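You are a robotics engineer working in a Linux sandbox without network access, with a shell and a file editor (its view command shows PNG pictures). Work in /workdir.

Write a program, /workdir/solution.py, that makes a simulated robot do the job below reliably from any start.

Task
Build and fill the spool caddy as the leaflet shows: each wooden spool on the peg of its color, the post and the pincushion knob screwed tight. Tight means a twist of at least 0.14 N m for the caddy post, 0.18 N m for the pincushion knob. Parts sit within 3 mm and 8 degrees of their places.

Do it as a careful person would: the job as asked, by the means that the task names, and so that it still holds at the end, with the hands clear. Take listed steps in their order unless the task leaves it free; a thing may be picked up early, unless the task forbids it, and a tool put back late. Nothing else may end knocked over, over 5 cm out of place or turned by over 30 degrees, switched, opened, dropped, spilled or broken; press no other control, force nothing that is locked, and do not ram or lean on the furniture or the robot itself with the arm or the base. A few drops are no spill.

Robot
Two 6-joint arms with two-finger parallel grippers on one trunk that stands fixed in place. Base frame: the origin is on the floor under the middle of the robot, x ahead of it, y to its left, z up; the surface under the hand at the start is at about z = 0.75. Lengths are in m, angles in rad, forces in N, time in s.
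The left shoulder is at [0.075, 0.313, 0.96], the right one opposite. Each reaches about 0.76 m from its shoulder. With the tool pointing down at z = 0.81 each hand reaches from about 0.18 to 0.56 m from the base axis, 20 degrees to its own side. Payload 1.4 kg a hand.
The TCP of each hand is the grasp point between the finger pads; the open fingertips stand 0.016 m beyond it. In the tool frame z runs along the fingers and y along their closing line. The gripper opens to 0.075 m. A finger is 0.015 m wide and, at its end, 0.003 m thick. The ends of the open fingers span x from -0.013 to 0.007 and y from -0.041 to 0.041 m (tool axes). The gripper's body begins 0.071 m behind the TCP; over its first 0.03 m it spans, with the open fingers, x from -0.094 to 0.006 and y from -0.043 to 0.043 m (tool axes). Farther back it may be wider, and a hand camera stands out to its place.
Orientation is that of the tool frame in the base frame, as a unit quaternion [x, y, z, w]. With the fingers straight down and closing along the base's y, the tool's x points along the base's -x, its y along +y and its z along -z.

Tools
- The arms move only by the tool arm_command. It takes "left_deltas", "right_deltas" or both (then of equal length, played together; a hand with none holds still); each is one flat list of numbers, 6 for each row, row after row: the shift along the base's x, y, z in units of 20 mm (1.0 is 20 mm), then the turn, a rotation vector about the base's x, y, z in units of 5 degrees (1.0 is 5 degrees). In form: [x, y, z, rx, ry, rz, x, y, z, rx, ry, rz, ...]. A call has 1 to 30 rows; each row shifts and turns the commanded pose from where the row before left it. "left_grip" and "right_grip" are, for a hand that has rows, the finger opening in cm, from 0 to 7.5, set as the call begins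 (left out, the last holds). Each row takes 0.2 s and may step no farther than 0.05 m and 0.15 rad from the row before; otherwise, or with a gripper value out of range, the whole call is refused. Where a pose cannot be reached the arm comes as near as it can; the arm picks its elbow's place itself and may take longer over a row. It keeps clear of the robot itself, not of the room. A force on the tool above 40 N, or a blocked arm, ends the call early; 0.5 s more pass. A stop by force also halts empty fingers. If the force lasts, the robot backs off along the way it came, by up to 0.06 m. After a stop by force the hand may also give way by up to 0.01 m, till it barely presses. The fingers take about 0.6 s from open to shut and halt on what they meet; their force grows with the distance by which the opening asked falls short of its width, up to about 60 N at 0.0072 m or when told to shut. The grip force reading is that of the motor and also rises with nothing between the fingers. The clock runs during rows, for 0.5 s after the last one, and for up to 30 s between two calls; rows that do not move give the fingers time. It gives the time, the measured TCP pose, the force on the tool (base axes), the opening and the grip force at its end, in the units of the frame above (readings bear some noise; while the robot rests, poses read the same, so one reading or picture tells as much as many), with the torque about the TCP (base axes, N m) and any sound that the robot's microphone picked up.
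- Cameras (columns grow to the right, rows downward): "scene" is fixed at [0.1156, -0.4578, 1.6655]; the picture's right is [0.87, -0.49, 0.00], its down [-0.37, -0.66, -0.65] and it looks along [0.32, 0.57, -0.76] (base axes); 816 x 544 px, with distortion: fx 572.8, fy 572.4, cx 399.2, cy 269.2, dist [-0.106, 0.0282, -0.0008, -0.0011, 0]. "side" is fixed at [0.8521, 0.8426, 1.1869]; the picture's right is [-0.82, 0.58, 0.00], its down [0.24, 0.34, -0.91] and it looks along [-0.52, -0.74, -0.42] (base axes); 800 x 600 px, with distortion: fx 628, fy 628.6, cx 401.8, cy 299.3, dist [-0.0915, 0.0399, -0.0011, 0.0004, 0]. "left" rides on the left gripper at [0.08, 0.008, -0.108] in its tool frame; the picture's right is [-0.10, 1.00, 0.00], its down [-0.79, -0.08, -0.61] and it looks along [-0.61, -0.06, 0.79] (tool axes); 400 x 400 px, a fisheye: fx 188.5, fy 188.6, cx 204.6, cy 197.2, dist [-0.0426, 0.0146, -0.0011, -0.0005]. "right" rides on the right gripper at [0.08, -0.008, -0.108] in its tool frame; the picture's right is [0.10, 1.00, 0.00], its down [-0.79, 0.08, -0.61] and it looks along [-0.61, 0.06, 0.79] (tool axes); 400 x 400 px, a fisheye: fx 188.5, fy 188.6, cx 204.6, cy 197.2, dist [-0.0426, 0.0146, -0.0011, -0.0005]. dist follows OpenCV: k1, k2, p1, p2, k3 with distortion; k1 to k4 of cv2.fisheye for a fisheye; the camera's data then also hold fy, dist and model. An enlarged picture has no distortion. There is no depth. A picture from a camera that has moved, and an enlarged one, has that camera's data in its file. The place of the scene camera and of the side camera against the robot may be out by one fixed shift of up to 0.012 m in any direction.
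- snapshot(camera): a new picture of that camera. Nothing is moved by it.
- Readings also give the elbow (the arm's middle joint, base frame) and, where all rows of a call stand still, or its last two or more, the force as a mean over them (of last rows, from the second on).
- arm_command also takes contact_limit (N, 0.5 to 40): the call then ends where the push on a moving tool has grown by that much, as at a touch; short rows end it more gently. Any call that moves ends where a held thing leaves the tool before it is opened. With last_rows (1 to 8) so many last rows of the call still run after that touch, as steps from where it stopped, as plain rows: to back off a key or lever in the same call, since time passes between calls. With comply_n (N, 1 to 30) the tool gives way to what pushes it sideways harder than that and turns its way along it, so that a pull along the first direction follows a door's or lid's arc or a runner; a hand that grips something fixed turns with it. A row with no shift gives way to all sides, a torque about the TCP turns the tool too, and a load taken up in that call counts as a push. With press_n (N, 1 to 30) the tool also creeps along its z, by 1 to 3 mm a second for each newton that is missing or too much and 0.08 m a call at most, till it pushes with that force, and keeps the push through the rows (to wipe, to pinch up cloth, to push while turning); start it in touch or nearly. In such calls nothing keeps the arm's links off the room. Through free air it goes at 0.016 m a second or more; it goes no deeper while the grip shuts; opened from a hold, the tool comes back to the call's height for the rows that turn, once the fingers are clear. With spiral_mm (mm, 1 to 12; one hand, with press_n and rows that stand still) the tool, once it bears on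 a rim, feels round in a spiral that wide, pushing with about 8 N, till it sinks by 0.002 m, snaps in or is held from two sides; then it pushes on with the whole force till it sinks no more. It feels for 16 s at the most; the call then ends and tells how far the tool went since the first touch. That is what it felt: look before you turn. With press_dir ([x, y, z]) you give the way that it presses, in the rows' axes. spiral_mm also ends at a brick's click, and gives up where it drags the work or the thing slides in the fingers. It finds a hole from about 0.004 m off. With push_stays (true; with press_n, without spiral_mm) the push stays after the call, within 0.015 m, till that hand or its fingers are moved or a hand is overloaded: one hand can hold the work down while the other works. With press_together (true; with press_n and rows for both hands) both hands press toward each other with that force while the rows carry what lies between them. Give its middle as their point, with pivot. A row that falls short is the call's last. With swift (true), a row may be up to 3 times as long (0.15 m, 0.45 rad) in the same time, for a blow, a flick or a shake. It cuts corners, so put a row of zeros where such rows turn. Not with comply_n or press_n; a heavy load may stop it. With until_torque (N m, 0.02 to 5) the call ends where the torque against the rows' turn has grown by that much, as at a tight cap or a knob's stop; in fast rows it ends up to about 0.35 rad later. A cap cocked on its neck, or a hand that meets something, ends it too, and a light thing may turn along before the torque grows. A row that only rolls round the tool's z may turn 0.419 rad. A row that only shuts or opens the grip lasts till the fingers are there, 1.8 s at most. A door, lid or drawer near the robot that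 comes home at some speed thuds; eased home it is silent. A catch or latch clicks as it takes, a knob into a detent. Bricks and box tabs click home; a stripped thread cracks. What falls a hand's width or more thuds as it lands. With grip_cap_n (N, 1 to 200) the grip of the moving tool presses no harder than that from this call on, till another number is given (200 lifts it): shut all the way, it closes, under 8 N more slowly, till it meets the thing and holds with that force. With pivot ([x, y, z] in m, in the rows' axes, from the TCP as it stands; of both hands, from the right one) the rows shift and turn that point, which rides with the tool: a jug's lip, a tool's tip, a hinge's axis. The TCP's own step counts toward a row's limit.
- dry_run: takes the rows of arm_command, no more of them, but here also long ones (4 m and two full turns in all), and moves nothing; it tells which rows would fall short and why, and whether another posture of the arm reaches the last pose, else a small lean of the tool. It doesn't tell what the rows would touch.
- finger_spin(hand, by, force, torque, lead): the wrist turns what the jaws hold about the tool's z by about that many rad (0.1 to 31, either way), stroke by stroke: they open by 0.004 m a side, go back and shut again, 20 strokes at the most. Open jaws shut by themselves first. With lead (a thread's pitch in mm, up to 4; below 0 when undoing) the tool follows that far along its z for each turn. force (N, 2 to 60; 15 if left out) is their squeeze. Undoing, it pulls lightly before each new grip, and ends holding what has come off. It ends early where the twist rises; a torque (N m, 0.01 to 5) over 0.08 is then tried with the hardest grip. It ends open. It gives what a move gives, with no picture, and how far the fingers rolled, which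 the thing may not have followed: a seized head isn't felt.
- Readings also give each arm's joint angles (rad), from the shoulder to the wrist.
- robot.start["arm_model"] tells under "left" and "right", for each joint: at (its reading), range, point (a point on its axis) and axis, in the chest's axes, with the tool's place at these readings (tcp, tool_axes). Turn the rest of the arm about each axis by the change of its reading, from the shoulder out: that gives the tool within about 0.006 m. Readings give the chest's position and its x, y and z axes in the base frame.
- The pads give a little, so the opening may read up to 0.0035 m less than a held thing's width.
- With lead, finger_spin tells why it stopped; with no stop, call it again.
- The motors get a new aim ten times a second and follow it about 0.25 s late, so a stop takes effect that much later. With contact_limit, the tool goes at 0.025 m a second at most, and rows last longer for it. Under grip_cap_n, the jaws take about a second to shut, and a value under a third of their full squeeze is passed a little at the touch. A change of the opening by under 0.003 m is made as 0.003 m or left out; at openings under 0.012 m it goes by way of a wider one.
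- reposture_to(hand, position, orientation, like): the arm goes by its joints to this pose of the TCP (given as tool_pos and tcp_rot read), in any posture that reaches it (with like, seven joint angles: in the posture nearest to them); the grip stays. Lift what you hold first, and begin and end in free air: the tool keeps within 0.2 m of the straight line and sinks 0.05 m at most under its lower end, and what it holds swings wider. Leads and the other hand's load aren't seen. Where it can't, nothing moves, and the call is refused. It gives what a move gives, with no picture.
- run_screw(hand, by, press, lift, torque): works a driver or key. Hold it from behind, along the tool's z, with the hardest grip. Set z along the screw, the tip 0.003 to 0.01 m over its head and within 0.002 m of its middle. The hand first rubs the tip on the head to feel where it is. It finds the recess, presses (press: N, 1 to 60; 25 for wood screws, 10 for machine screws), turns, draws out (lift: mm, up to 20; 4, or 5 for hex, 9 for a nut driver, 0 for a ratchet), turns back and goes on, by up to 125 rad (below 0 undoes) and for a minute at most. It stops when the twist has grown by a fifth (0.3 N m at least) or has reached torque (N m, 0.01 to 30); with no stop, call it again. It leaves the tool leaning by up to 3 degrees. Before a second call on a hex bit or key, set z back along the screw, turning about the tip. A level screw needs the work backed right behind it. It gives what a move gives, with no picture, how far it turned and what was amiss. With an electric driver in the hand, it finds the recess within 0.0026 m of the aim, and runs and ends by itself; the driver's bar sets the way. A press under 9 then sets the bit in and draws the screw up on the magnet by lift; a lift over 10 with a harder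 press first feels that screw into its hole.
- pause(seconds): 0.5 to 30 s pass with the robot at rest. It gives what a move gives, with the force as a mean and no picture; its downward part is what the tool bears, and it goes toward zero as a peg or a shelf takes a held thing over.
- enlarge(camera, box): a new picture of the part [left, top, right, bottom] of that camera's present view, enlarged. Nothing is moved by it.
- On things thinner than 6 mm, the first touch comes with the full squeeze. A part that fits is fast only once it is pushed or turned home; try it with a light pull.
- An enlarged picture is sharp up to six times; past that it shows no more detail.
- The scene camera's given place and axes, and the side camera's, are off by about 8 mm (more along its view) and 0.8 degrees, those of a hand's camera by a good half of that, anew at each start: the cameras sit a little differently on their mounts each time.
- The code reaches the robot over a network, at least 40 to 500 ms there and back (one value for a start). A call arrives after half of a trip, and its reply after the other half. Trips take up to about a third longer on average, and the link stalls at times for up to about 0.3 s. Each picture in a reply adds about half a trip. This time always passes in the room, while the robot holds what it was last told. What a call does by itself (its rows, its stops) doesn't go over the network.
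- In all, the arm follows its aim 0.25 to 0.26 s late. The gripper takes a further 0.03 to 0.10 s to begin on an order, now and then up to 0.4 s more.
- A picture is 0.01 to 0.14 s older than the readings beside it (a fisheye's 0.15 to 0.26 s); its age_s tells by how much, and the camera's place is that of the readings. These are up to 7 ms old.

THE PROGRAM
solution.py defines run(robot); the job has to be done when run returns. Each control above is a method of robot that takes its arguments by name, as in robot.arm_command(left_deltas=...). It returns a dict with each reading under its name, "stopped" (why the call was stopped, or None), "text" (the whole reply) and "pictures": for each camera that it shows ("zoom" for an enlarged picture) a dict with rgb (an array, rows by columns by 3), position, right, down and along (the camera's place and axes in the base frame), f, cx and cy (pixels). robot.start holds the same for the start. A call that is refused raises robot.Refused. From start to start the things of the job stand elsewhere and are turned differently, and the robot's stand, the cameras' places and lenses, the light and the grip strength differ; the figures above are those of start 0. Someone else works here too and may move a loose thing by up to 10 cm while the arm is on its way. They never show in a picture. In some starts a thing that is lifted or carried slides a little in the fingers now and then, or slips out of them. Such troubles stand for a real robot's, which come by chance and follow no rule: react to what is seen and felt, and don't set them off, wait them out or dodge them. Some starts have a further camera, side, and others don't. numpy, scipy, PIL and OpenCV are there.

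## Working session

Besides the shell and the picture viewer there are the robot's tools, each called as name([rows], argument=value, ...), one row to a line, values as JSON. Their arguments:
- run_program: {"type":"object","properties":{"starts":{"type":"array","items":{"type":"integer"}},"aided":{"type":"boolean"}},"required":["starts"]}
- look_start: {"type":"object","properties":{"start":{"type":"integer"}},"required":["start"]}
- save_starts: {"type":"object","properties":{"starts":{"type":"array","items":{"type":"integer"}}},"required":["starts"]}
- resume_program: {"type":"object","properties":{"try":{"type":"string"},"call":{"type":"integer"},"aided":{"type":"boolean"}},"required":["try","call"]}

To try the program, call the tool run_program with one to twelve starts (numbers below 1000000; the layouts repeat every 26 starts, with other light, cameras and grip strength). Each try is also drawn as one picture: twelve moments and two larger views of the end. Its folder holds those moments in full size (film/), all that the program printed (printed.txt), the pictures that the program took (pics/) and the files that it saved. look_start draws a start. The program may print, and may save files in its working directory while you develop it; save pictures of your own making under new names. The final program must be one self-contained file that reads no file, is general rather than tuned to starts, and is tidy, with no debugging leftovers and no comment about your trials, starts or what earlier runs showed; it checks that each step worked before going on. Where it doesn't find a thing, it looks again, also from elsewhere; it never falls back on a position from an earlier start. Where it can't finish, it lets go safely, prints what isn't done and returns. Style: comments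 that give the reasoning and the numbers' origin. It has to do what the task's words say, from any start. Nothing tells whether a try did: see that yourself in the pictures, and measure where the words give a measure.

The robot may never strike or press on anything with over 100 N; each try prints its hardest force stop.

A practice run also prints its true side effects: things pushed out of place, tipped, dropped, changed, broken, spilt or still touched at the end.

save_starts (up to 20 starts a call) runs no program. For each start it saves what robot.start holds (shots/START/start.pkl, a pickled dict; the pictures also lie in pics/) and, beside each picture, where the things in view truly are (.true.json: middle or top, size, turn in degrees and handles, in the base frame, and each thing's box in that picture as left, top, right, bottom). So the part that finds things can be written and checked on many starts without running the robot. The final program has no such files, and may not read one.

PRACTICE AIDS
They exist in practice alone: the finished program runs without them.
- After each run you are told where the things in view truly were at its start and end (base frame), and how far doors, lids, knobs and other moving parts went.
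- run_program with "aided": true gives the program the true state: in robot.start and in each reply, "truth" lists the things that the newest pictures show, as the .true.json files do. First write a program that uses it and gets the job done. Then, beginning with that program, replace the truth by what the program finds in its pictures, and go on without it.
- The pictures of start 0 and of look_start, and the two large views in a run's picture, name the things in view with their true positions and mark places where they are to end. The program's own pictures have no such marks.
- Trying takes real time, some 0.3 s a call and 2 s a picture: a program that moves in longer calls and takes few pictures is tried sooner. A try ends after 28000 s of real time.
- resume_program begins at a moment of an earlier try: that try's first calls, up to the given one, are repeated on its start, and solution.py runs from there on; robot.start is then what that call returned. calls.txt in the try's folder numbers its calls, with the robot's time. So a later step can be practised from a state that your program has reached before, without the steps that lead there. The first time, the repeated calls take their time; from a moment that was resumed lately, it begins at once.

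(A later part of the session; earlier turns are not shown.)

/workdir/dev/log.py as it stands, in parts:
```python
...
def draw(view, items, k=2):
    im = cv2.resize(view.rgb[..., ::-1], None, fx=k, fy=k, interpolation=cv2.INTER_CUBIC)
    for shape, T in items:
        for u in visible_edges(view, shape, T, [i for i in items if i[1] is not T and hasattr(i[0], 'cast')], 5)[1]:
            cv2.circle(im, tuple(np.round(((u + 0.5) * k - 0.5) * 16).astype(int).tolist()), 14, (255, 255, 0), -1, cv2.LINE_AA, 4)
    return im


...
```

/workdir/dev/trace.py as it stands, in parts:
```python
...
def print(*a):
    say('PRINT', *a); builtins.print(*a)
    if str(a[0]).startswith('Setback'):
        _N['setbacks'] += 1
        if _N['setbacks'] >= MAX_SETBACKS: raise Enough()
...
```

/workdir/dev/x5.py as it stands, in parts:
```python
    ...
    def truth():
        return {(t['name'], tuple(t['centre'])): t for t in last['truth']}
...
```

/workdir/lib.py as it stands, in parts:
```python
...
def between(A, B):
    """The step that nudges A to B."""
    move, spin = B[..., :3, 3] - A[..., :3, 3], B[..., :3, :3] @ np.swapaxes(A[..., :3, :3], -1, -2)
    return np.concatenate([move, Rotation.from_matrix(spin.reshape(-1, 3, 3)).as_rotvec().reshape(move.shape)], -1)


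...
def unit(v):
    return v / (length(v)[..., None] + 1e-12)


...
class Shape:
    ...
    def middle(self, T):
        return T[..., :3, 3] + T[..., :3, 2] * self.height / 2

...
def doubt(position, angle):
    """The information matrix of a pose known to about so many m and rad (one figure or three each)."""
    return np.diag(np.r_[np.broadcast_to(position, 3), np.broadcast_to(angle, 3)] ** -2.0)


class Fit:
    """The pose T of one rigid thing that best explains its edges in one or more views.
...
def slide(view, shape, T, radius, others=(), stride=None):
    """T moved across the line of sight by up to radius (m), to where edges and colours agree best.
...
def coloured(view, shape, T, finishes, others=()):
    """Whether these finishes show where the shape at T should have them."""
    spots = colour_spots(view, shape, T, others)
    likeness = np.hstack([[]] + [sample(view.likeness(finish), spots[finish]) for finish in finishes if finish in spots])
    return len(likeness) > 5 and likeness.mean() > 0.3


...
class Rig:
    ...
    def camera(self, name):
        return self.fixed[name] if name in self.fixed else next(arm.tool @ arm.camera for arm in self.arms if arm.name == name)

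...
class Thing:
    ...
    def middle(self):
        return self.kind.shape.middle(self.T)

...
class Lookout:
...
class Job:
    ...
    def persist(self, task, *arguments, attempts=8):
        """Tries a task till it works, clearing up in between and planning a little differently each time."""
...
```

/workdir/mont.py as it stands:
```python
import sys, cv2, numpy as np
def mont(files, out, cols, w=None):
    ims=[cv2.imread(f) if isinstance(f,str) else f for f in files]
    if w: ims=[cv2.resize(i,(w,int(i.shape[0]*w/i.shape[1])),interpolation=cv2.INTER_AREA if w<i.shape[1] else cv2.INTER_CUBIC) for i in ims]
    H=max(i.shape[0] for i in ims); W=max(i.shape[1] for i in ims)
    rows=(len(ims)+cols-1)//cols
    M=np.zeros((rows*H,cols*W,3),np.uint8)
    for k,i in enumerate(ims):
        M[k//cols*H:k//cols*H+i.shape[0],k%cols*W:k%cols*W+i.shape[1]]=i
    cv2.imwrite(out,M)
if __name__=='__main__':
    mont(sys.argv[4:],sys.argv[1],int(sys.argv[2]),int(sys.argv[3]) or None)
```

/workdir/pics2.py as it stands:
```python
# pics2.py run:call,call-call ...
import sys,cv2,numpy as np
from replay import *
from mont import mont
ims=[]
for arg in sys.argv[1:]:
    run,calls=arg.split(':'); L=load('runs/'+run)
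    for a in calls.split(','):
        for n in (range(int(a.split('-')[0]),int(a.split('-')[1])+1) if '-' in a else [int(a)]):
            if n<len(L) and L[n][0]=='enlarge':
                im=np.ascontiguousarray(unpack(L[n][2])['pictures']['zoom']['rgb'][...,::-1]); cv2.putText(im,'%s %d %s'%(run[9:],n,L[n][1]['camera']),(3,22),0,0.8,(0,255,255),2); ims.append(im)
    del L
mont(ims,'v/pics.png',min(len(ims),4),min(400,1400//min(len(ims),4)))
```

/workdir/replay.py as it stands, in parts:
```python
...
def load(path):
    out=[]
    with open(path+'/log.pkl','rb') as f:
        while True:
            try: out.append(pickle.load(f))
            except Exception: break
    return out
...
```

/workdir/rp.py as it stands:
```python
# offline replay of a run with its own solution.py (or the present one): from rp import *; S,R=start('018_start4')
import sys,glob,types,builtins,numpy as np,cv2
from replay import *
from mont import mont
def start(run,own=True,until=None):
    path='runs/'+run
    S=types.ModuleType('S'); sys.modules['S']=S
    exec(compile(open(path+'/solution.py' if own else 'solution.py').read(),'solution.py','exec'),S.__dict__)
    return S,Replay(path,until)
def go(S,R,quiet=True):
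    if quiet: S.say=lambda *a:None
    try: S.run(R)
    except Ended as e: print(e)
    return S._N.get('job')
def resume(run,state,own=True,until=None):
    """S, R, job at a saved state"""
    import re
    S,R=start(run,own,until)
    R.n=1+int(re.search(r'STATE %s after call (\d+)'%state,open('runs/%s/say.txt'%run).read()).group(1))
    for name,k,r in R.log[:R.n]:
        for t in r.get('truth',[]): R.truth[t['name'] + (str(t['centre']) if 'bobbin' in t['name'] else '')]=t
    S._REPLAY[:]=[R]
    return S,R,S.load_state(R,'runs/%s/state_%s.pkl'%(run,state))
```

```bash
cd /workdir && cat src/30_vision.py; grep -n "THIMBLE" src/20_shapes.py src/55_world.py
```

```text
# ---------------------------------------------------------------------------------------------
# Measuring in pictures: a shape's edges are projected and pulled onto the edges in the picture.
# ---------------------------------------------------------------------------------------------

# Colours as log(red / green) and log(green / blue), which light and shade hardly change. Each finish
# lies near a line from its glossy or pale look to its full one: (one end, other end, scatter).
TINTS = {'white': ((-0.02, 0.0), (0.1, 0.14), 0.05), 'board': ((0.13, 0.17), (0.2, 0.31), 0.04),
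         'beech': ((0.2, 0.33), (0.32, 0.53), 0.06), 'walnut': ((0.2, 0.1), (0.43, 0.36), 0.05),
         'red': ((0.85, 0.02), (1.15, 0.04), 0.12), 'cushion': ((0.55, 0.01), (1.0, -0.03), 0.08),
         'pink': ((0.42, -0.13), (0.53, 0.0), 0.07), 'orange': ((0.55, 0.54), (0.68, 0.85), 0.1),
         'yellow': ((0.18, 0.95), (0.27, 1.4), 0.13), 'brass': ((0.2, 0.62), (0.33, 0.95), 0.09),
         'green': ((-0.65, 0.52), (-0.45, 0.45), 0.13), 'blue': ((-0.4, -0.6), (-0.2, -0.4), 0.12),
         'purple': ((0.32, -0.58), (0.37, -0.4), 0.11)}


class View:
    """An enlarged (undistorted) picture and the pose T of the camera that took it."""

    def __init__(self, picture, T):
        self.rgb, self.f, self.T = picture['rgb'], picture['f'], T
        self.centre = np.array([picture['cx'], picture['cy']])
        self.size = np.array(self.rgb.shape[1::-1])
        self.smooth = cv2.GaussianBlur(self.rgb.astype(np.float32), (0, 0), 0.7)
        self.covered = np.zeros(self.rgb.shape[:2], np.float32)     # 1 where something is in the way
        self.maps = {}

    @cached_property
    def tint(self):
        return -np.diff(np.log(self.smooth + 12), axis=2)       # the 12 keeps grain in the dark from counting

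    def likeness(self, finish):
        """For each pixel, from 0 to 1, how well its colour fits this finish."""
        if finish not in self.maps:
            pale, full, scatter = (np.float32(value) for value in TINTS[finish])
            along = np.clip((self.tint - pale) @ (full - pale) / ((full - pale) @ (full - pale)), 0, 1)
            self.maps[finish] = np.exp(-0.5 * (length(self.tint - pale - along[..., None] * (full - pale)) / scatter) ** 2)
        return self.maps[finish]

    def blurred(self, sigma):
        if sigma not in self.maps:
            self.maps[sigma] = cv2.GaussianBlur(self.smooth, (0, 0), sigma)
        return self.maps[sigma]

    @property
    def eye(self):
        return self.T[:3, 3]

    def project(self, points):
        local = (points - self.eye) @ self.T[:3, :3]
        return self.f * local[..., :2] / np.maximum(local[..., 2:], 0.01) + self.centre

    def scale(self, point):
        """Pixels to the metre at this point."""
        return self.f / max((point - self.eye) @ self.T[:3, 2], 0.01)

    def rays(self, pixels):
        return np.concatenate([(pixels - self.centre) / self.f, np.ones_like(pixels[..., :1])], -1) @ self.T[:3, :3].T

    def on_level(self, pixels, z):
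        rays = self.rays(pixels)
        return self.eye + rays * (z - self.eye[2]) / np.minimum(rays[..., 2:], -1e-3)

    def shows(self, pixels):
        inside = ((pixels > 3) & (pixels < self.size - 4)).all(-1)
        return inside & (sample(self.covered, pixels) < 0.5)

    def cover(self, points, margin=2):
        """Marks the convex hull of these points as out of sight."""
        hull = cv2.convexHull(np.clip(self.project(points), -5000, 5000).astype(np.int32))
        cv2.fillConvexPoly(self.covered, hull, 1.0)
        cv2.polylines(self.covered, [hull], True, 1.0, 2 * margin + 1)


def sample(image, pixels):
    """Bilinear samples of a picture at any array of (column, row)."""
    flat = pixels.reshape(-1, 2).astype(np.float32)
    rows = np.zeros((len(flat) // 1024 + 1, 1024, 2), np.float32)     # remap takes no long rows
    rows.reshape(-1, 2)[:len(flat)] = flat
    values = cv2.remap(image, rows, None, cv2.INTER_LINEAR, borderMode=cv2.BORDER_REPLICATE)
    return values.reshape((-1,) + image.shape[2:])[:len(flat)].reshape(pixels.shape[:-1] + image.shape[2:])


def in_front(eye, points, others):
    """Which points are hidden from eye by one of the (shape, pose) in others."""
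    hidden = np.zeros(len(points), bool)
    reach = length(points - eye)
    rays = (points - eye) / reach[:, None]
    for shape, T in others:
        near = ~hidden & (length(np.cross(rays, shape.middle(T) - eye)) < shape.span)
        if near.any():
            hidden[near] = shape.cast((eye - T[:3, 3]) @ T[:3, :3], rays[near] @ T[:3, :3])[0] < reach[near] - 0.6 * MM
    return hidden


def visible_edges(view, shape, T, others=(), spacing=6):
    """Edge points about spacing pixels apart: places, pixels, normals in the picture, weights."""
    eye = (view.eye - T[:3, 3]) @ T[:3, :3]
    points, tangents, weights = shape.edges(eye, spacing * length(eye) / view.f)
    points, tangents = carry(T, points), tangents @ T[:3, :3].T
    pixels = view.project(points)
    along = unit(view.project(points + 1e-4 * tangents) - pixels)
    seen = view.shows(pixels)
    seen[seen] = ~in_front(view.eye, points[seen], others)
    return points[seen], pixels[seen], (along[:, ::-1] * [-1, 1])[seen], weights[seen]


def edge_offsets(view, pixels, normals, reach):
    """How far along each normal the nearest clear edge lies (pixels), and how clear it is (0 to 1)."""
    steps = np.arange(-reach - 1, reach + 1.01, 0.5)
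    across = pixels[:, None] + steps[:, None] * normals[:, None]
    along = (normals[:, ::-1] * [-1, 1])[:, None]
    profile = sum(sample(view.smooth, across + k * along) for k in (-1.5, 0, 1.5)) / 3
    slope = length(profile[:, 2:] - profile[:, :-2])
    before, peak, after, steps = slope[:, :-2], slope[:, 1:-1], slope[:, 2:], steps[2:-2]
    appeal = ((peak >= after) & (peak > before)) * np.minimum(peak, 25) * np.exp(-0.5 * (steps / (0.6 * reach)) ** 2)
    best = np.arange(len(pixels)), appeal.argmax(1)
    before, peak, after = before[best], peak[best], after[best]
    fine = 0.25 * np.clip((before - after) / np.minimum(before - 2 * peak + after, -1e-6), -1, 1)
    # Grain makes slopes of up to 3 grey levels a pixel; from 15 on an edge is beyond doubt.
    return steps[best[1]] + fine, np.clip((peak - 3) / 12, 0, 1) * (appeal[best] > 0)


def doubt(position, angle):
    """The information matrix of a pose known to about so many m and rad (one figure or three each)."""
    return np.diag(np.r_[np.broadcast_to(position, 3), np.broadcast_to(angle, 3)] ** -2.0)


class Fit:
    """The pose T of one rigid thing that best explains its edges in one or more views.

    sights is a list of (view, shape); prior is what is known about the guess beforehand.
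    support is the share of the edges in sight that were found, and seen is their number.
    weakest is that share among the edges that run in the worst direction.
    """

    def __init__(self, sights, guess, prior, others=(), reaches=(10, 6, 4, 2.5, 2)):
        self.T, self.information, self.support, self.weakest, self.seen = guess, prior, 0.0, 0.0, 0.0
        for reach in reaches:
            rows = [self.measure(view, shape, others, reach) for view, shape in sights]
            change, offsets, weights, clear, normals = (np.concatenate(column) for column in zip(*rows))
            self.seen = weights.sum()
            if self.seen < 3:
                return
            back, step = between(self.T, guess), np.zeros(6)
            for k in range(6):
                # Wrong edges lose their say as the tolerance shrinks. Neighbouring points err
                # together, so each counts as if it were good to one pixel only.
                tolerance = max(0.35, 0.15 * reach, 0.5 * reach * 0.6 ** k)
                say = weights * clear / (1 + ((offsets - change @ step) / tolerance) ** 2)
                self.information = change.T @ (change * say[:, None]) + prior
                step = np.linalg.solve(self.information, change.T @ (say * offsets) + prior @ back)
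            self.T = nudged(self.T, step)
        found = weights * clear * (np.abs(offsets - change @ step) < 0.8)
        running = np.cos(heading_of(normals)[:, None] - np.arange(0, 180, 15) * DEG) ** 2
        self.support, self.weakest = found.sum() / self.seen, (found @ running / (weights @ running + 1e-9)).min()

    def measure(self, view, shape, others, reach):
        points, pixels, normals, weights = visible_edges(view, shape, self.T, others)
        offsets, clear = edge_offsets(view, pixels, normals, reach)
        local = (points - view.eye) @ view.T[:3, :3]
        by_shift = np.c_[normals, -(normals * local[:, :2]).sum(1) / local[:, 2]] * view.f / local[:, 2:] @ view.T[:3, :3].T
        return np.c_[by_shift, np.cross(points - self.T[:3, 3], by_shift)], offsets, weights, clear, normals


def colour_spots(view, shape, T, others=()):
    """Pixels spread over what shows of a shape, listed by the finish that should be seen there."""
    outline = view.project(carry(T, shape.rims))
    pixels = np.stack(grid(*np.linspace(outline.min(0), outline.max(0), 18)[1:-1].T), -1)
    rays = view.rays(pixels)
    depth, face = shape.cast((view.eye - T[:3, 3]) @ T[:3, :3], rays @ T[:3, :3])
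    seen = (face >= 0) & view.shows(pixels)
    seen[seen] = ~in_front(view.eye, view.eye + rays[seen] * depth[seen, None], others)
    finish = np.where(seen, shape.finish[face], '')
    return {name: pixels[finish == name] for name in TINTS if name in finish}


def slide(view, shape, T, radius, others=(), stride=None):
    """T moved across the line of sight by up to radius (m), to where edges and colours agree best.

    Also gives that agreement, from 0 to 1. stride is the search's step in pixels.
    """
    scale = view.scale(T[:3, 3])
    stride = stride or max(1.5, round(radius * scale / 7) / 2)
    _, pixels, normals, weights = visible_edges(view, shape, T, others, spacing=max(6, 2 * stride))
    if not len(pixels):
        return T, 0.0
    count = int(radius * scale / stride) + 1
    moves = np.stack(grid(*[stride * np.arange(-count, count + 1)] * 2), -1)
    moves = moves[length(moves) <= stride * count][:, None]
    blurred = view.blurred(0.8 * stride)
    rise = length(sample(blurred, pixels + moves + stride * normals) - sample(blurred, pixels + moves - stride * normals))
    agreement = np.sqrt(np.minimum(rise / 60, 1)) @ weights / weights.sum()
    spots = colour_spots(view, shape, T, others) if isinstance(shape, Shape) else None
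    if spots:
        likeness = np.hstack([sample(view.likeness(finish), at + moves) for finish, at in spots.items()])
        agreement = 0.65 * agreement + 0.35 * likeness.mean(1)
    best = moves[agreement.argmax(), 0]
    return pose(T[:3, :3], T[:3, 3] + view.T[:3, :2] @ best / scale), agreement.max()
src/20_shapes.py:124:THIMBLE = Shape((0, 0, [(0, 19), (6.3, 17, 'brass'), (8.4, 0, 'brass'), (9.55, 0, 'brass'), (9.55, 1.95, 'brass'),
src/20_shapes.py:165:THIMBLE_KIND = Kind('thimble', THIMBLE, 'brass', [(0, 0, 9.5, 0, 4), (0, 0, 8.5, 4, 20.9)],
src/55_world.py:99:                       [Thing(BOBBIN_KIND, pins[:3]) for _ in range(3)], [Thing(THIMBLE_KIND, pins[3:])]]
```

```bash
cd /workdir && cat > t90.py <<'EOF'
from rp import *
run,state,until=sys.argv[1],sys.argv[2],int(sys.argv[3])
S,R,job=resume(run,state,until=until); job.surveyed=True
np.set_printoptions(precision=3,suppress=True,linewidth=200)
ims=[]
orh=S.refit_held
def rh(view,kind,T,tool,others=()):
    r=orh(view,kind,T,tool,others)
    T2,_=S.slide(view,kind.shape,T,5*S.MM,others); fit=S.Fit([(view,kind.shape)],T2,S.doubt(0.006,0.1),others)
    print(R.n,'need',kind.support,'plain sup %.2f seen %.0f'%(fit.support,fit.seen),'col',S.coloured(view,kind.shape,fit.T,[kind.colour],others),S.between(T,fit.T)*[1e3,1e3,1e3,57,57,57],'| chosen',r and ('%.2f'%r.support,S.between(T,r.T)*[1e3,1e3,1e3,57,57,57]))
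    ims.append(S.draw(view,[(kind.shape,fit.T)],1))
    if r: ims.append(S.draw(view,[(kind.shape,r.T)],1))
    return r
S.refit_held=rh
S.say=lambda *a:None
try:
    for part in job.world.parts:
        if not part.done: job.persist(job.install,part)
except Ended as e: print(e)
mont(ims[-6:],'v/pics.png',3,500)
EOF
OMP_NUM_THREADS=1 python3 t90.py 037_start170 12 871; sed -n 120,170p src/20_shapes.py
```

```text
852 need 0.5 plain sup 1.00 seen 76 col True [ 0.213  0.308  1.14   1.127  0.759 -0.001] | chosen ('1.00', array([ 0.213,  0.308,  1.14 ,  1.127,  0.759, -0.001]))
854 need 0.5 plain sup 0.95 seen 75 col True [-0.    -0.138  0.507 -0.341 -0.185 -0.001] | chosen ('0.95', array([-0.   , -0.138,  0.507, -0.341, -0.185, -0.001]))
855 need 0.5 plain sup 0.94 seen 45 col True [ 0.019 -0.062  0.004 -0.094  0.019 -0.001] | chosen ('0.94', array([ 0.019, -0.062,  0.004, -0.094,  0.019, -0.001]))
858 need 0.5 plain sup 0.95 seen 46 col True [ 0.034  0.225 -0.087  0.364  0.028 -0.005] | chosen ('0.95', array([ 0.034,  0.225, -0.087,  0.364,  0.028, -0.005]))
862 need 0.5 plain sup 0.60 seen 43 col True [ 0.108  1.514 -0.426  0.382 -0.578 -0.017] | chosen ('0.64', array([-0.249, 13.913,  1.683, 65.427, -4.317, -1.177]))
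870 need 0.5 plain sup 0.47 seen 35 col True [-0.362 -3.049  1.089 -0.988 -1.525 -3.015] | chosen ('0.63', array([ 0.191, -0.347, -0.295, -0.007,  5.116,  9.525]))
end of log at 871
    *[(*pin, [(2.7, 6.8), (2.7, 19.2, 'beech'), (1.7, 20.8, 'beech'), (0, 20.8, 'beech')]) for pin in PINS])
KNOB = Shape((0, 0, [(0, 12), (3.2, 12, 'hole'), (3.2, 0, 'hole'), (15.8, 0, 'walnut'), (15.8, 13, 'walnut'),
                     (22.95, 17.7, 'walnut'), (22.95, 27.7, 'walnut'), (21.7, 31.7, 'cushion'), (19.75, 35.8, 'cushion'),
                     (14.4, 40.6, 'cushion'), (7.3, 43.8, 'cushion'), (0, 44.7, 'cushion')]))
THIMBLE = Shape((0, 0, [(0, 19), (6.3, 17, 'brass'), (8.4, 0, 'brass'), (9.55, 0, 'brass'), (9.55, 1.95, 'brass'),
                        (8.88, 3.3, 'brass'), (7.14, 17.6, 'brass'), (5, 20.85, 'brass'), (0, 20.85, 'brass')]))
BOBBIN = Shape((0, 0, [(3.1, 0), (10.29, 0, 'steel'), (10.29, 1.05, 'steel'), (9.39, 1.05, 'steel'), (9.39, 10.5, 'pink'),
                       (10.29, 10.5, 'steel'), (10.29, 11.55, 'steel'), (3.1, 11.55, 'steel'), (3.1, 0, 'hole')]))

# What a held part is lined up with, once the post is in the base and the tier on the post.
BASE_WITH_POST = Shape(*BASE.bodies, *POST.moved(0, 0, 20))
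TIER_WITH_STUD = Shape(*TIER.bodies, *POST.moved(0, 0, -79.7))


def spool_shape(colour):
    return Shape((0, 0, [(3.5, 0), (4.8, 0, 'beech'), (12.42, 0, colour), (14.5, 0, 'beech'), (14.86, 0.35, 'beech'),
                         (14.86, 2.3, 'beech'), (12.3, 5.1, 'beech'), (14.04, 5.1, colour), (14.04, 35.1, colour),
                         (12.3, 35.1, colour), (14.86, 37.9, 'beech'), (14.86, 39.85, 'beech'), (14.5, 40.2, 'beech'),
                         (12.42, 40.2, 'beech'), (4.8, 40.2, colour), (3.5, 40.2, 'beech'), (3.5, 0, 'hole')]))


@dataclass(eq=False)
class Kind:
    name: str
    shape: Shape
    colour: str                 # the finish by which it is spotted
    bulk: list                  # cylinders that hold it: (x, y, radius, from, to), in mm
    grips: list = ()            # where the pads may take it: (height, width) in mm, and the planner's cost for that
    girth: float = 0.0          # what the open fingers have to pass, in mm
    either_end: bool = False    # it is the same upside down
    support: float = 0.5        # share of its edges that a true sighting shows at least


# Grip heights keep the fingertips, which reach 8 mm below the pads' middle, off what the part stands on;
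# the high, costly ones are for a hand that has to lie flat. Walnut on walnut and steel on the grey
# table show few edges, hence the lower shares.
BASE_KIND = Kind('caddy base', BASE, 'walnut', [(0, 0, 88, 0, 19), (0, 0, 2.5, 20, 34)]
                 + [(*peg, 3, 20, 49.4) for peg in PEGS.values()])
POST_KIND = Kind('caddy post', POST, 'walnut', [(0, 0, 15, 0, 18), (0, 0, 12, 18, 70), (0, 0, 14, 70, 80), (0, 0, 3, 80, 110)],
                 [(48, 24, 0), (35, 24, 0.15), (76, 27.8, 0.3)], 30)
TIER_KIND = Kind('upper tier', TIER, 'walnut', [(0, 0, 53, 0, 5.8), (0, 0, 13.3, 6.8, 17.7)]
                 + [(*pin, 2.7, 6.8, 20.8) for pin in PINS], [(16.3, 26.7, 0)], 26.7, support=0.45)
KNOB_KIND = Kind('pincushion knob', KNOB, 'cushion', [(0, 0, 16, 0, 15), (0, 0, 23, 15, 33), (0, 0, 18, 33, 44)],
                 [(24, 45.9, 0), (28, 45.9, 0.8)], 46, support=0.35)
BOBBIN_KIND = Kind('bobbin', BOBBIN, 'pink', [(0, 0, 10.3, 0, 11.6)], [(9.5, 20.6, 0), (12, 20.6, 0.8)], 20.6, True, 0.4)
THIMBLE_KIND = Kind('thimble', THIMBLE, 'brass', [(0, 0, 9.5, 0, 4), (0, 0, 8.5, 4, 20.9)],
                    [(12, 16.2, 0), (10, 16.8, 0.15), (16, 15.2, 0.8)], 19)
SPOOL_KINDS = {colour: Kind(f'{colour} spool', spool_shape(colour), colour, [(0, 0, 14.9, 0, 40.2)],
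                            [(27, 29.2, 0), (20, 28.6, 0.15), (34, 29.7, 0.3)], 29.7, True) for colour in PEG_COLOURS}
```

View /workdir/v/pics.png

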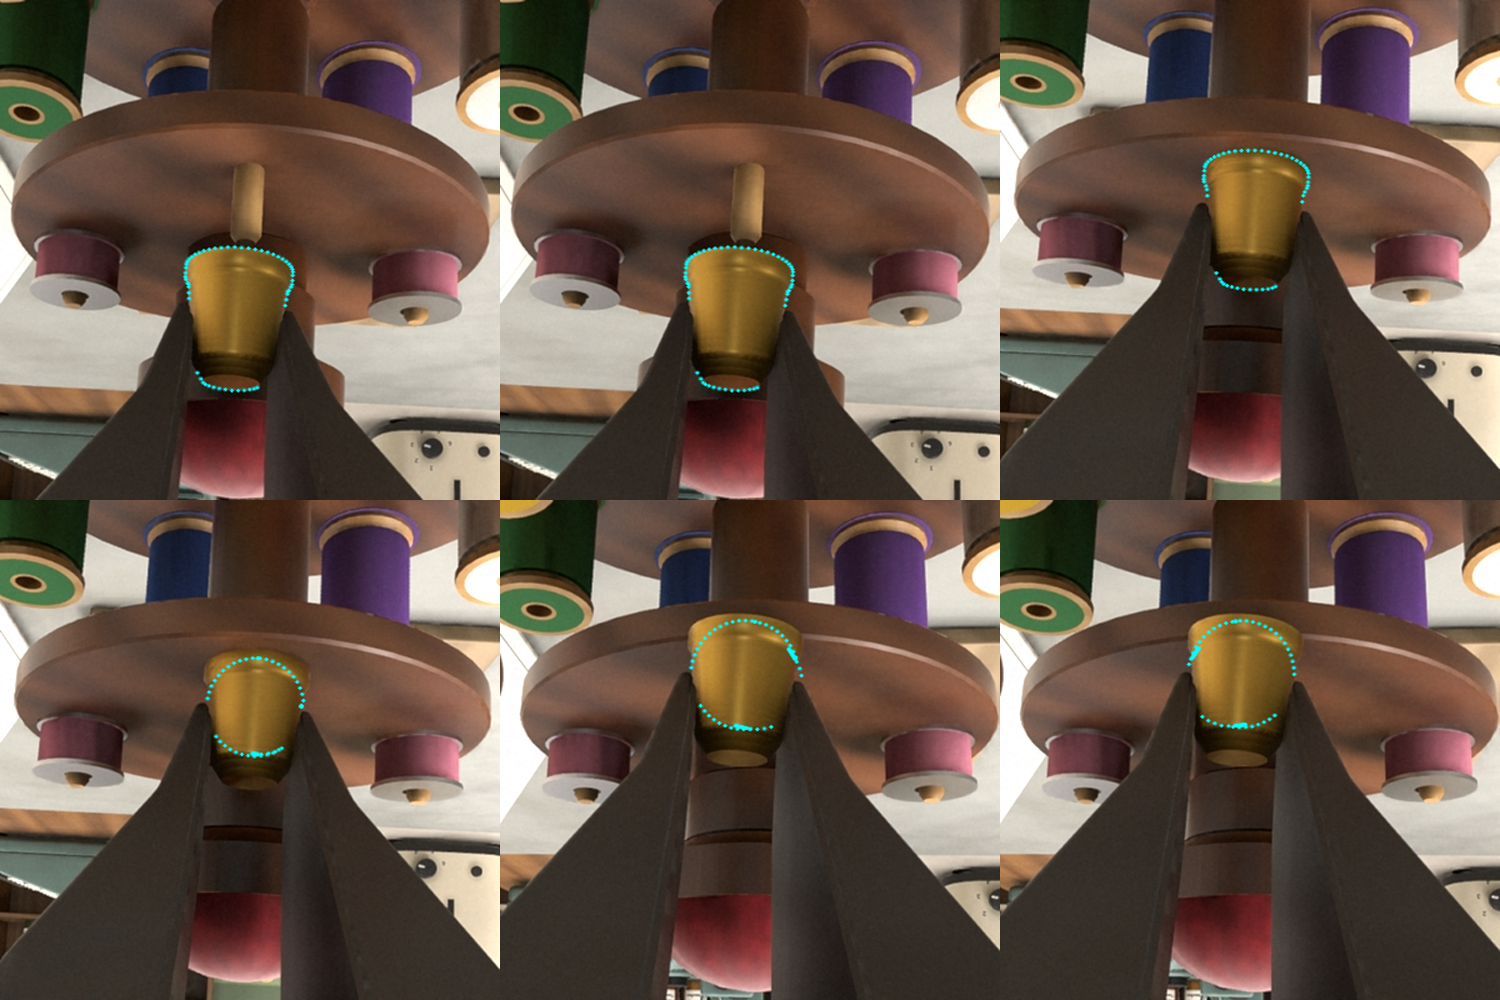

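```bash
cd /workdir && OMP_NUM_THREADS=1 python3 pics2.py 037_start170:895,899,910,1132,1135,1139-1141,1144,1153,1162; for r in 034 036 037; do for d in runs/${r}_start*; do grep -h "gauge\|held" $d/say.txt | sed 's/  */ /g; s/\[ /[/g' | awk -v d=$d '{ if ($0 ~ /swing/) {for(i=1;i<=NF;i++) if($i=="swing" && $(i+1)>8) print d, $0} else if ($0 ~ /lean/) { s=$0; sub(/.*lean \[/,"",s); split(s,a," "); if (a[1]*a[1]+a[2]*a[2]>64) print d,$0 } }' | cut -c1-170; done; done
```

```text
runs/034_start116 [726 1337] gauge [5.16 -0.97 17.08] lean [4.47 7.7 0. ] + sup 0.56 dheld [-4.7 -1.58 10.08]
runs/034_start18 [134 207] held [-5.53 0.67 6.76] swing 10.0 open 27.7/15.0 sup 0.56
runs/036_start142 [770 1376] held [-0.37 2.84 -0.93] swing 30.0 open 22.1/11.6 sup 0.78
runs/036_start148 [926 1535] gauge [-7.22 -3.54 14.07] lean [11.47 -3.25 0. ] ++ sup 0.58 dheld [-0.25 0.21 -1.05]
runs/036_start154 [179 293] held [0.71 -16.8 6.44] swing 12.6 open 26.6/18.8 sup 0.83
runs/037_start160 [625 1173] gauge [-5.28 -0.38 18.68] lean [2.11 7.88 0. ] + sup 0.41 dheld [4.05 -0.78 -4.93]
runs/037_start160 [644 1202] gauge [-3.35 -0.41 17. ] lean [1.38 8.41 0. ] + sup 0.40 dheld [2.91 -0.5 -3.09]
runs/037_start167 [760 1439] gauge [11.79 0.36 -1.66] lean [6.04 -42.89 0. ] ++ sup 0.35 dheld [-8.22 1.07 8.35]
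runs/037_start167 [769 1450] gauge [5.66 -3.78 14. ] lean [4.33 -42.41 0. ] +++ sup 0.37 dheld [-3.73 -1.17 -0.04]
runs/037_start167 [780 1464] gauge [-2.38 -0.33 2.64] lean [8.5 -44.61 0. ] +++ sup 0.55 dheld [0.32 0.76 -3.37]
runs/037_start169 [898 1471] gauge [14.71 -0.95 3.79] lean [-3.98 -51.26 0. ] +++ sup 0.50 dheld [-14.7 -0.77 7.3 ]
runs/037_start169 [908 1485] gauge [-7.67 -0.08 4.87] lean [-9.68 -46.46 0. ] ++ sup 0.35 dheld [4.2 -0.14 -4.4 ]
runs/037_start169 [916 1497] gauge [7.66 0.47 2.88] lean [-11.97 -44.62 0. ] + sup 0.41 dheld [-0.82 -0.58 1.86]
runs/037_start170 [862 1900] gauge [13.81 1.13 2.05] lean [0.08 -52.33 0. ] + sup 0.64 dheld [-11.58 1.04 8.19]
runs/037_start170 [870 1913] gauge [-0.89 -0.59 1.25] lean [11.64 -49.12 0. ] + sup 0.63 dheld [0.11 -0.22 0.28]
```

View /workdir/v/pics.png

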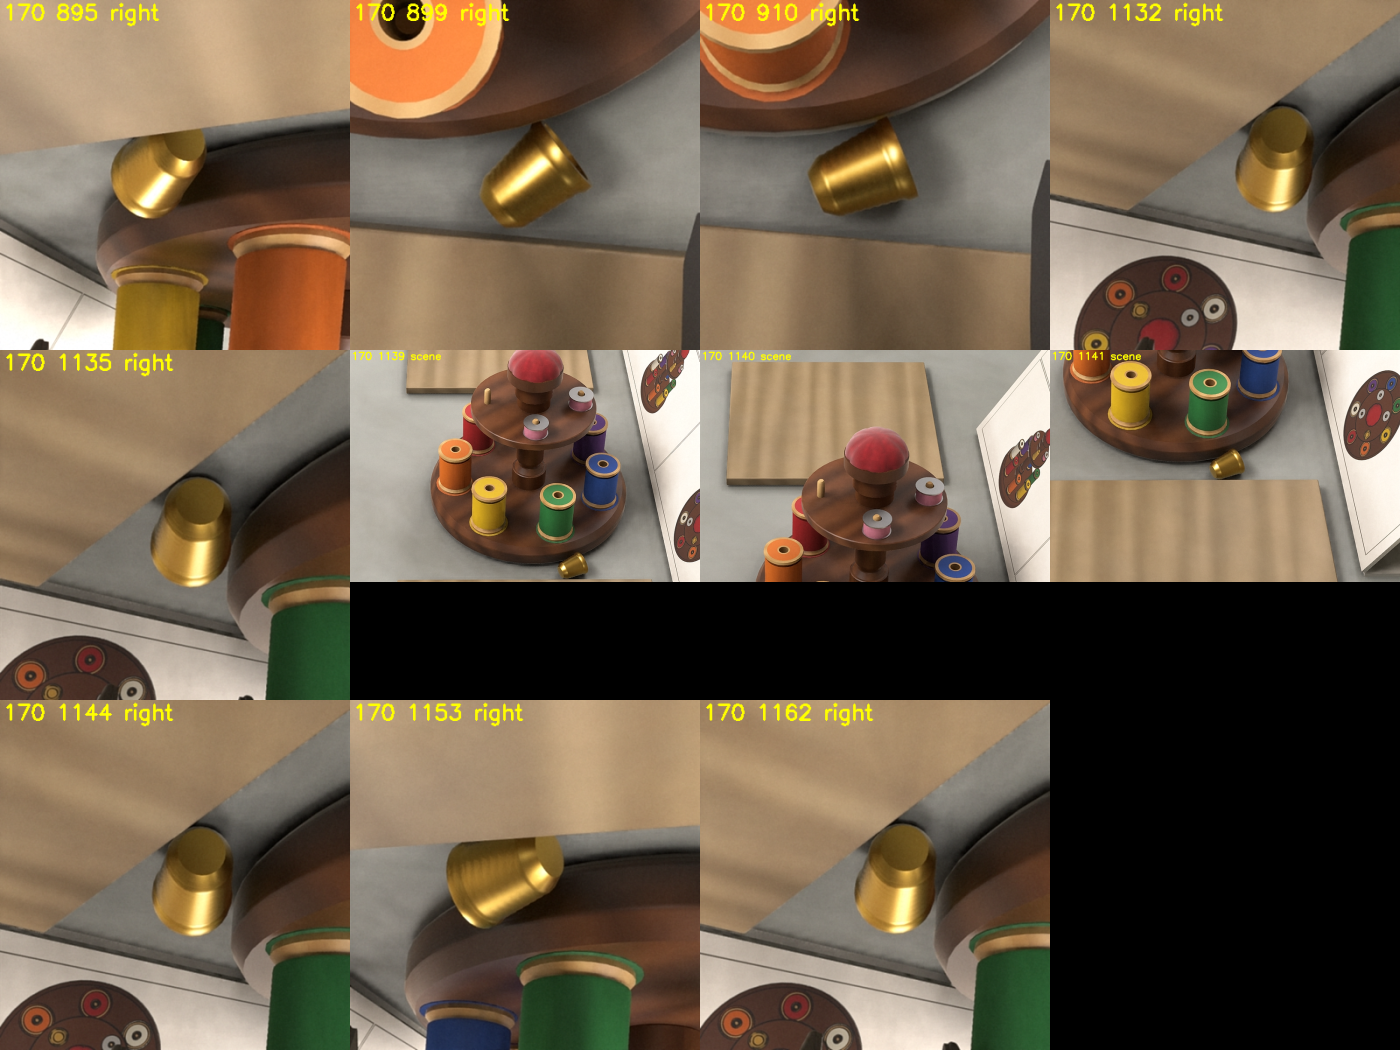

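```bash
cd /workdir && cat > t91.py <<'EOF'
# thimble gauges against the truth
from rp import *
import pickle
run=sys.argv[1]
S,R,job=resume(run,'12'); job.surveyed=True
np.set_printoptions(precision=1,suppress=True,linewidth=220)
cap={}
orh=S.refit_held
def rh(view,kind,T,tool,others=()):
    r=orh(view,kind,T,tool,others)
    T2,_=S.slide(view,kind.shape,T,5*S.MM,others); fit=S.Fit([(view,kind.shape)],T2,S.doubt(0.006,0.1),others)
    cap.update(T=T,tool=tool,plain=fit,view=view,others=others,r=r)
    return r
S.refit_held=rh
og=S.Lookout.gauge; good={}
def g(s,arm,part,seat,held=None):
    host0=seat.host.T; seat0=seat.pose; cap.clear()
    T,h=og(s,arm,part,seat,held)
    if part.kind is S.THIMBLE_KIND:
        th=[v for k,v in R.truth.items() if 'thimble' in k][0]; ti=[v for k,v in R.truth.items() if 'tier' in k][0]
        c=np.array(th['centre']); tc=np.array(ti['centre'])
        ya=np.radians(ti['turn'])+np.pi/4+np.arange(4)*np.pi/2 if 'turn' in ti else None
        ring=np.hypot(*seat.T[:2,3]); pins=tc[:2]+ring*np.c_[np.cos(ya),np.sin(ya)]; pin=pins[np.argmin(np.linalg.norm(pins-c[:2],axis=1))]
        u=S.unit((s.rig.camera(arm.name)-seat0)[:3,3]*[1,1,0])[:2]; Rm=np.array([u,[-u[1],u[0]]])
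        f=lambda T,seatp:Rm@(part.kind.shape.middle(T)[:2]-seatp[:2,3])*1e3
        tr=Rm@(c[:2]-pin)*1e3
        line='%s %4d %s z %5.1f true %s | est %s'%(run[9:],R.n,'held' if held is not None else 'free',(c[2]-0.868)*1e3,tr,None if T is None else f(T,seat.pose)-tr)
        if cap:
            line+=' sup %.2f | plain %s sup %.2f'%(cap['r'].support if cap['r'] else 0,f(cap['plain'].T,seat0)-tr,cap['plain'].support)
            low=(cap['T']-seat0)[2,3]<0.008
            if low and 'h' in good: line+=' | trust %s'%(f(cap['tool']@good['h'],seat0)-tr)
            if not low and h is not None: good['h']=h
        print(line,flush=True)
    return T,h
S.Lookout.gauge=g
S.say=lambda *a:None
import builtins
S.print=lambda *a:None
try:
    for part in job.world.parts:
        if not part.done: job.persist(job.install,part,attempts=3)
except Ended as e: pass
EOF
python3 - <<'EOF'
from replay import *
L=load('runs/037_start170'); print([t for t in L[861][2]['truth'] if 'thimble' in t['name'] or 'tier' in t['name']])
EOF
ls -d runs/037*
```

```text
[{'name': 'upper caddy tier', 'centre': [0.551, -0.031, 0.861], 'size': [0.106, 0.106, 0.021], 'yaw': -45.0, 'tilt': 0, 'foot_top_z': [0.85, 0.871]}, {'name': 'brass thimble', 'centre': [0.551, -0.07, 0.868], 'size': [0.019, 0.019, 0.021], 'yaw': -164.0, 'tilt': 2, 'foot_top_z': [0.857, 0.879]}]
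runs/037_start137
runs/037_start156
runs/037_start157
runs/037_start160
runs/037_start161
runs/037_start162
runs/037_start164
runs/037_start165
runs/037_start167
runs/037_start169
runs/037_start170
runs/037_start175
```

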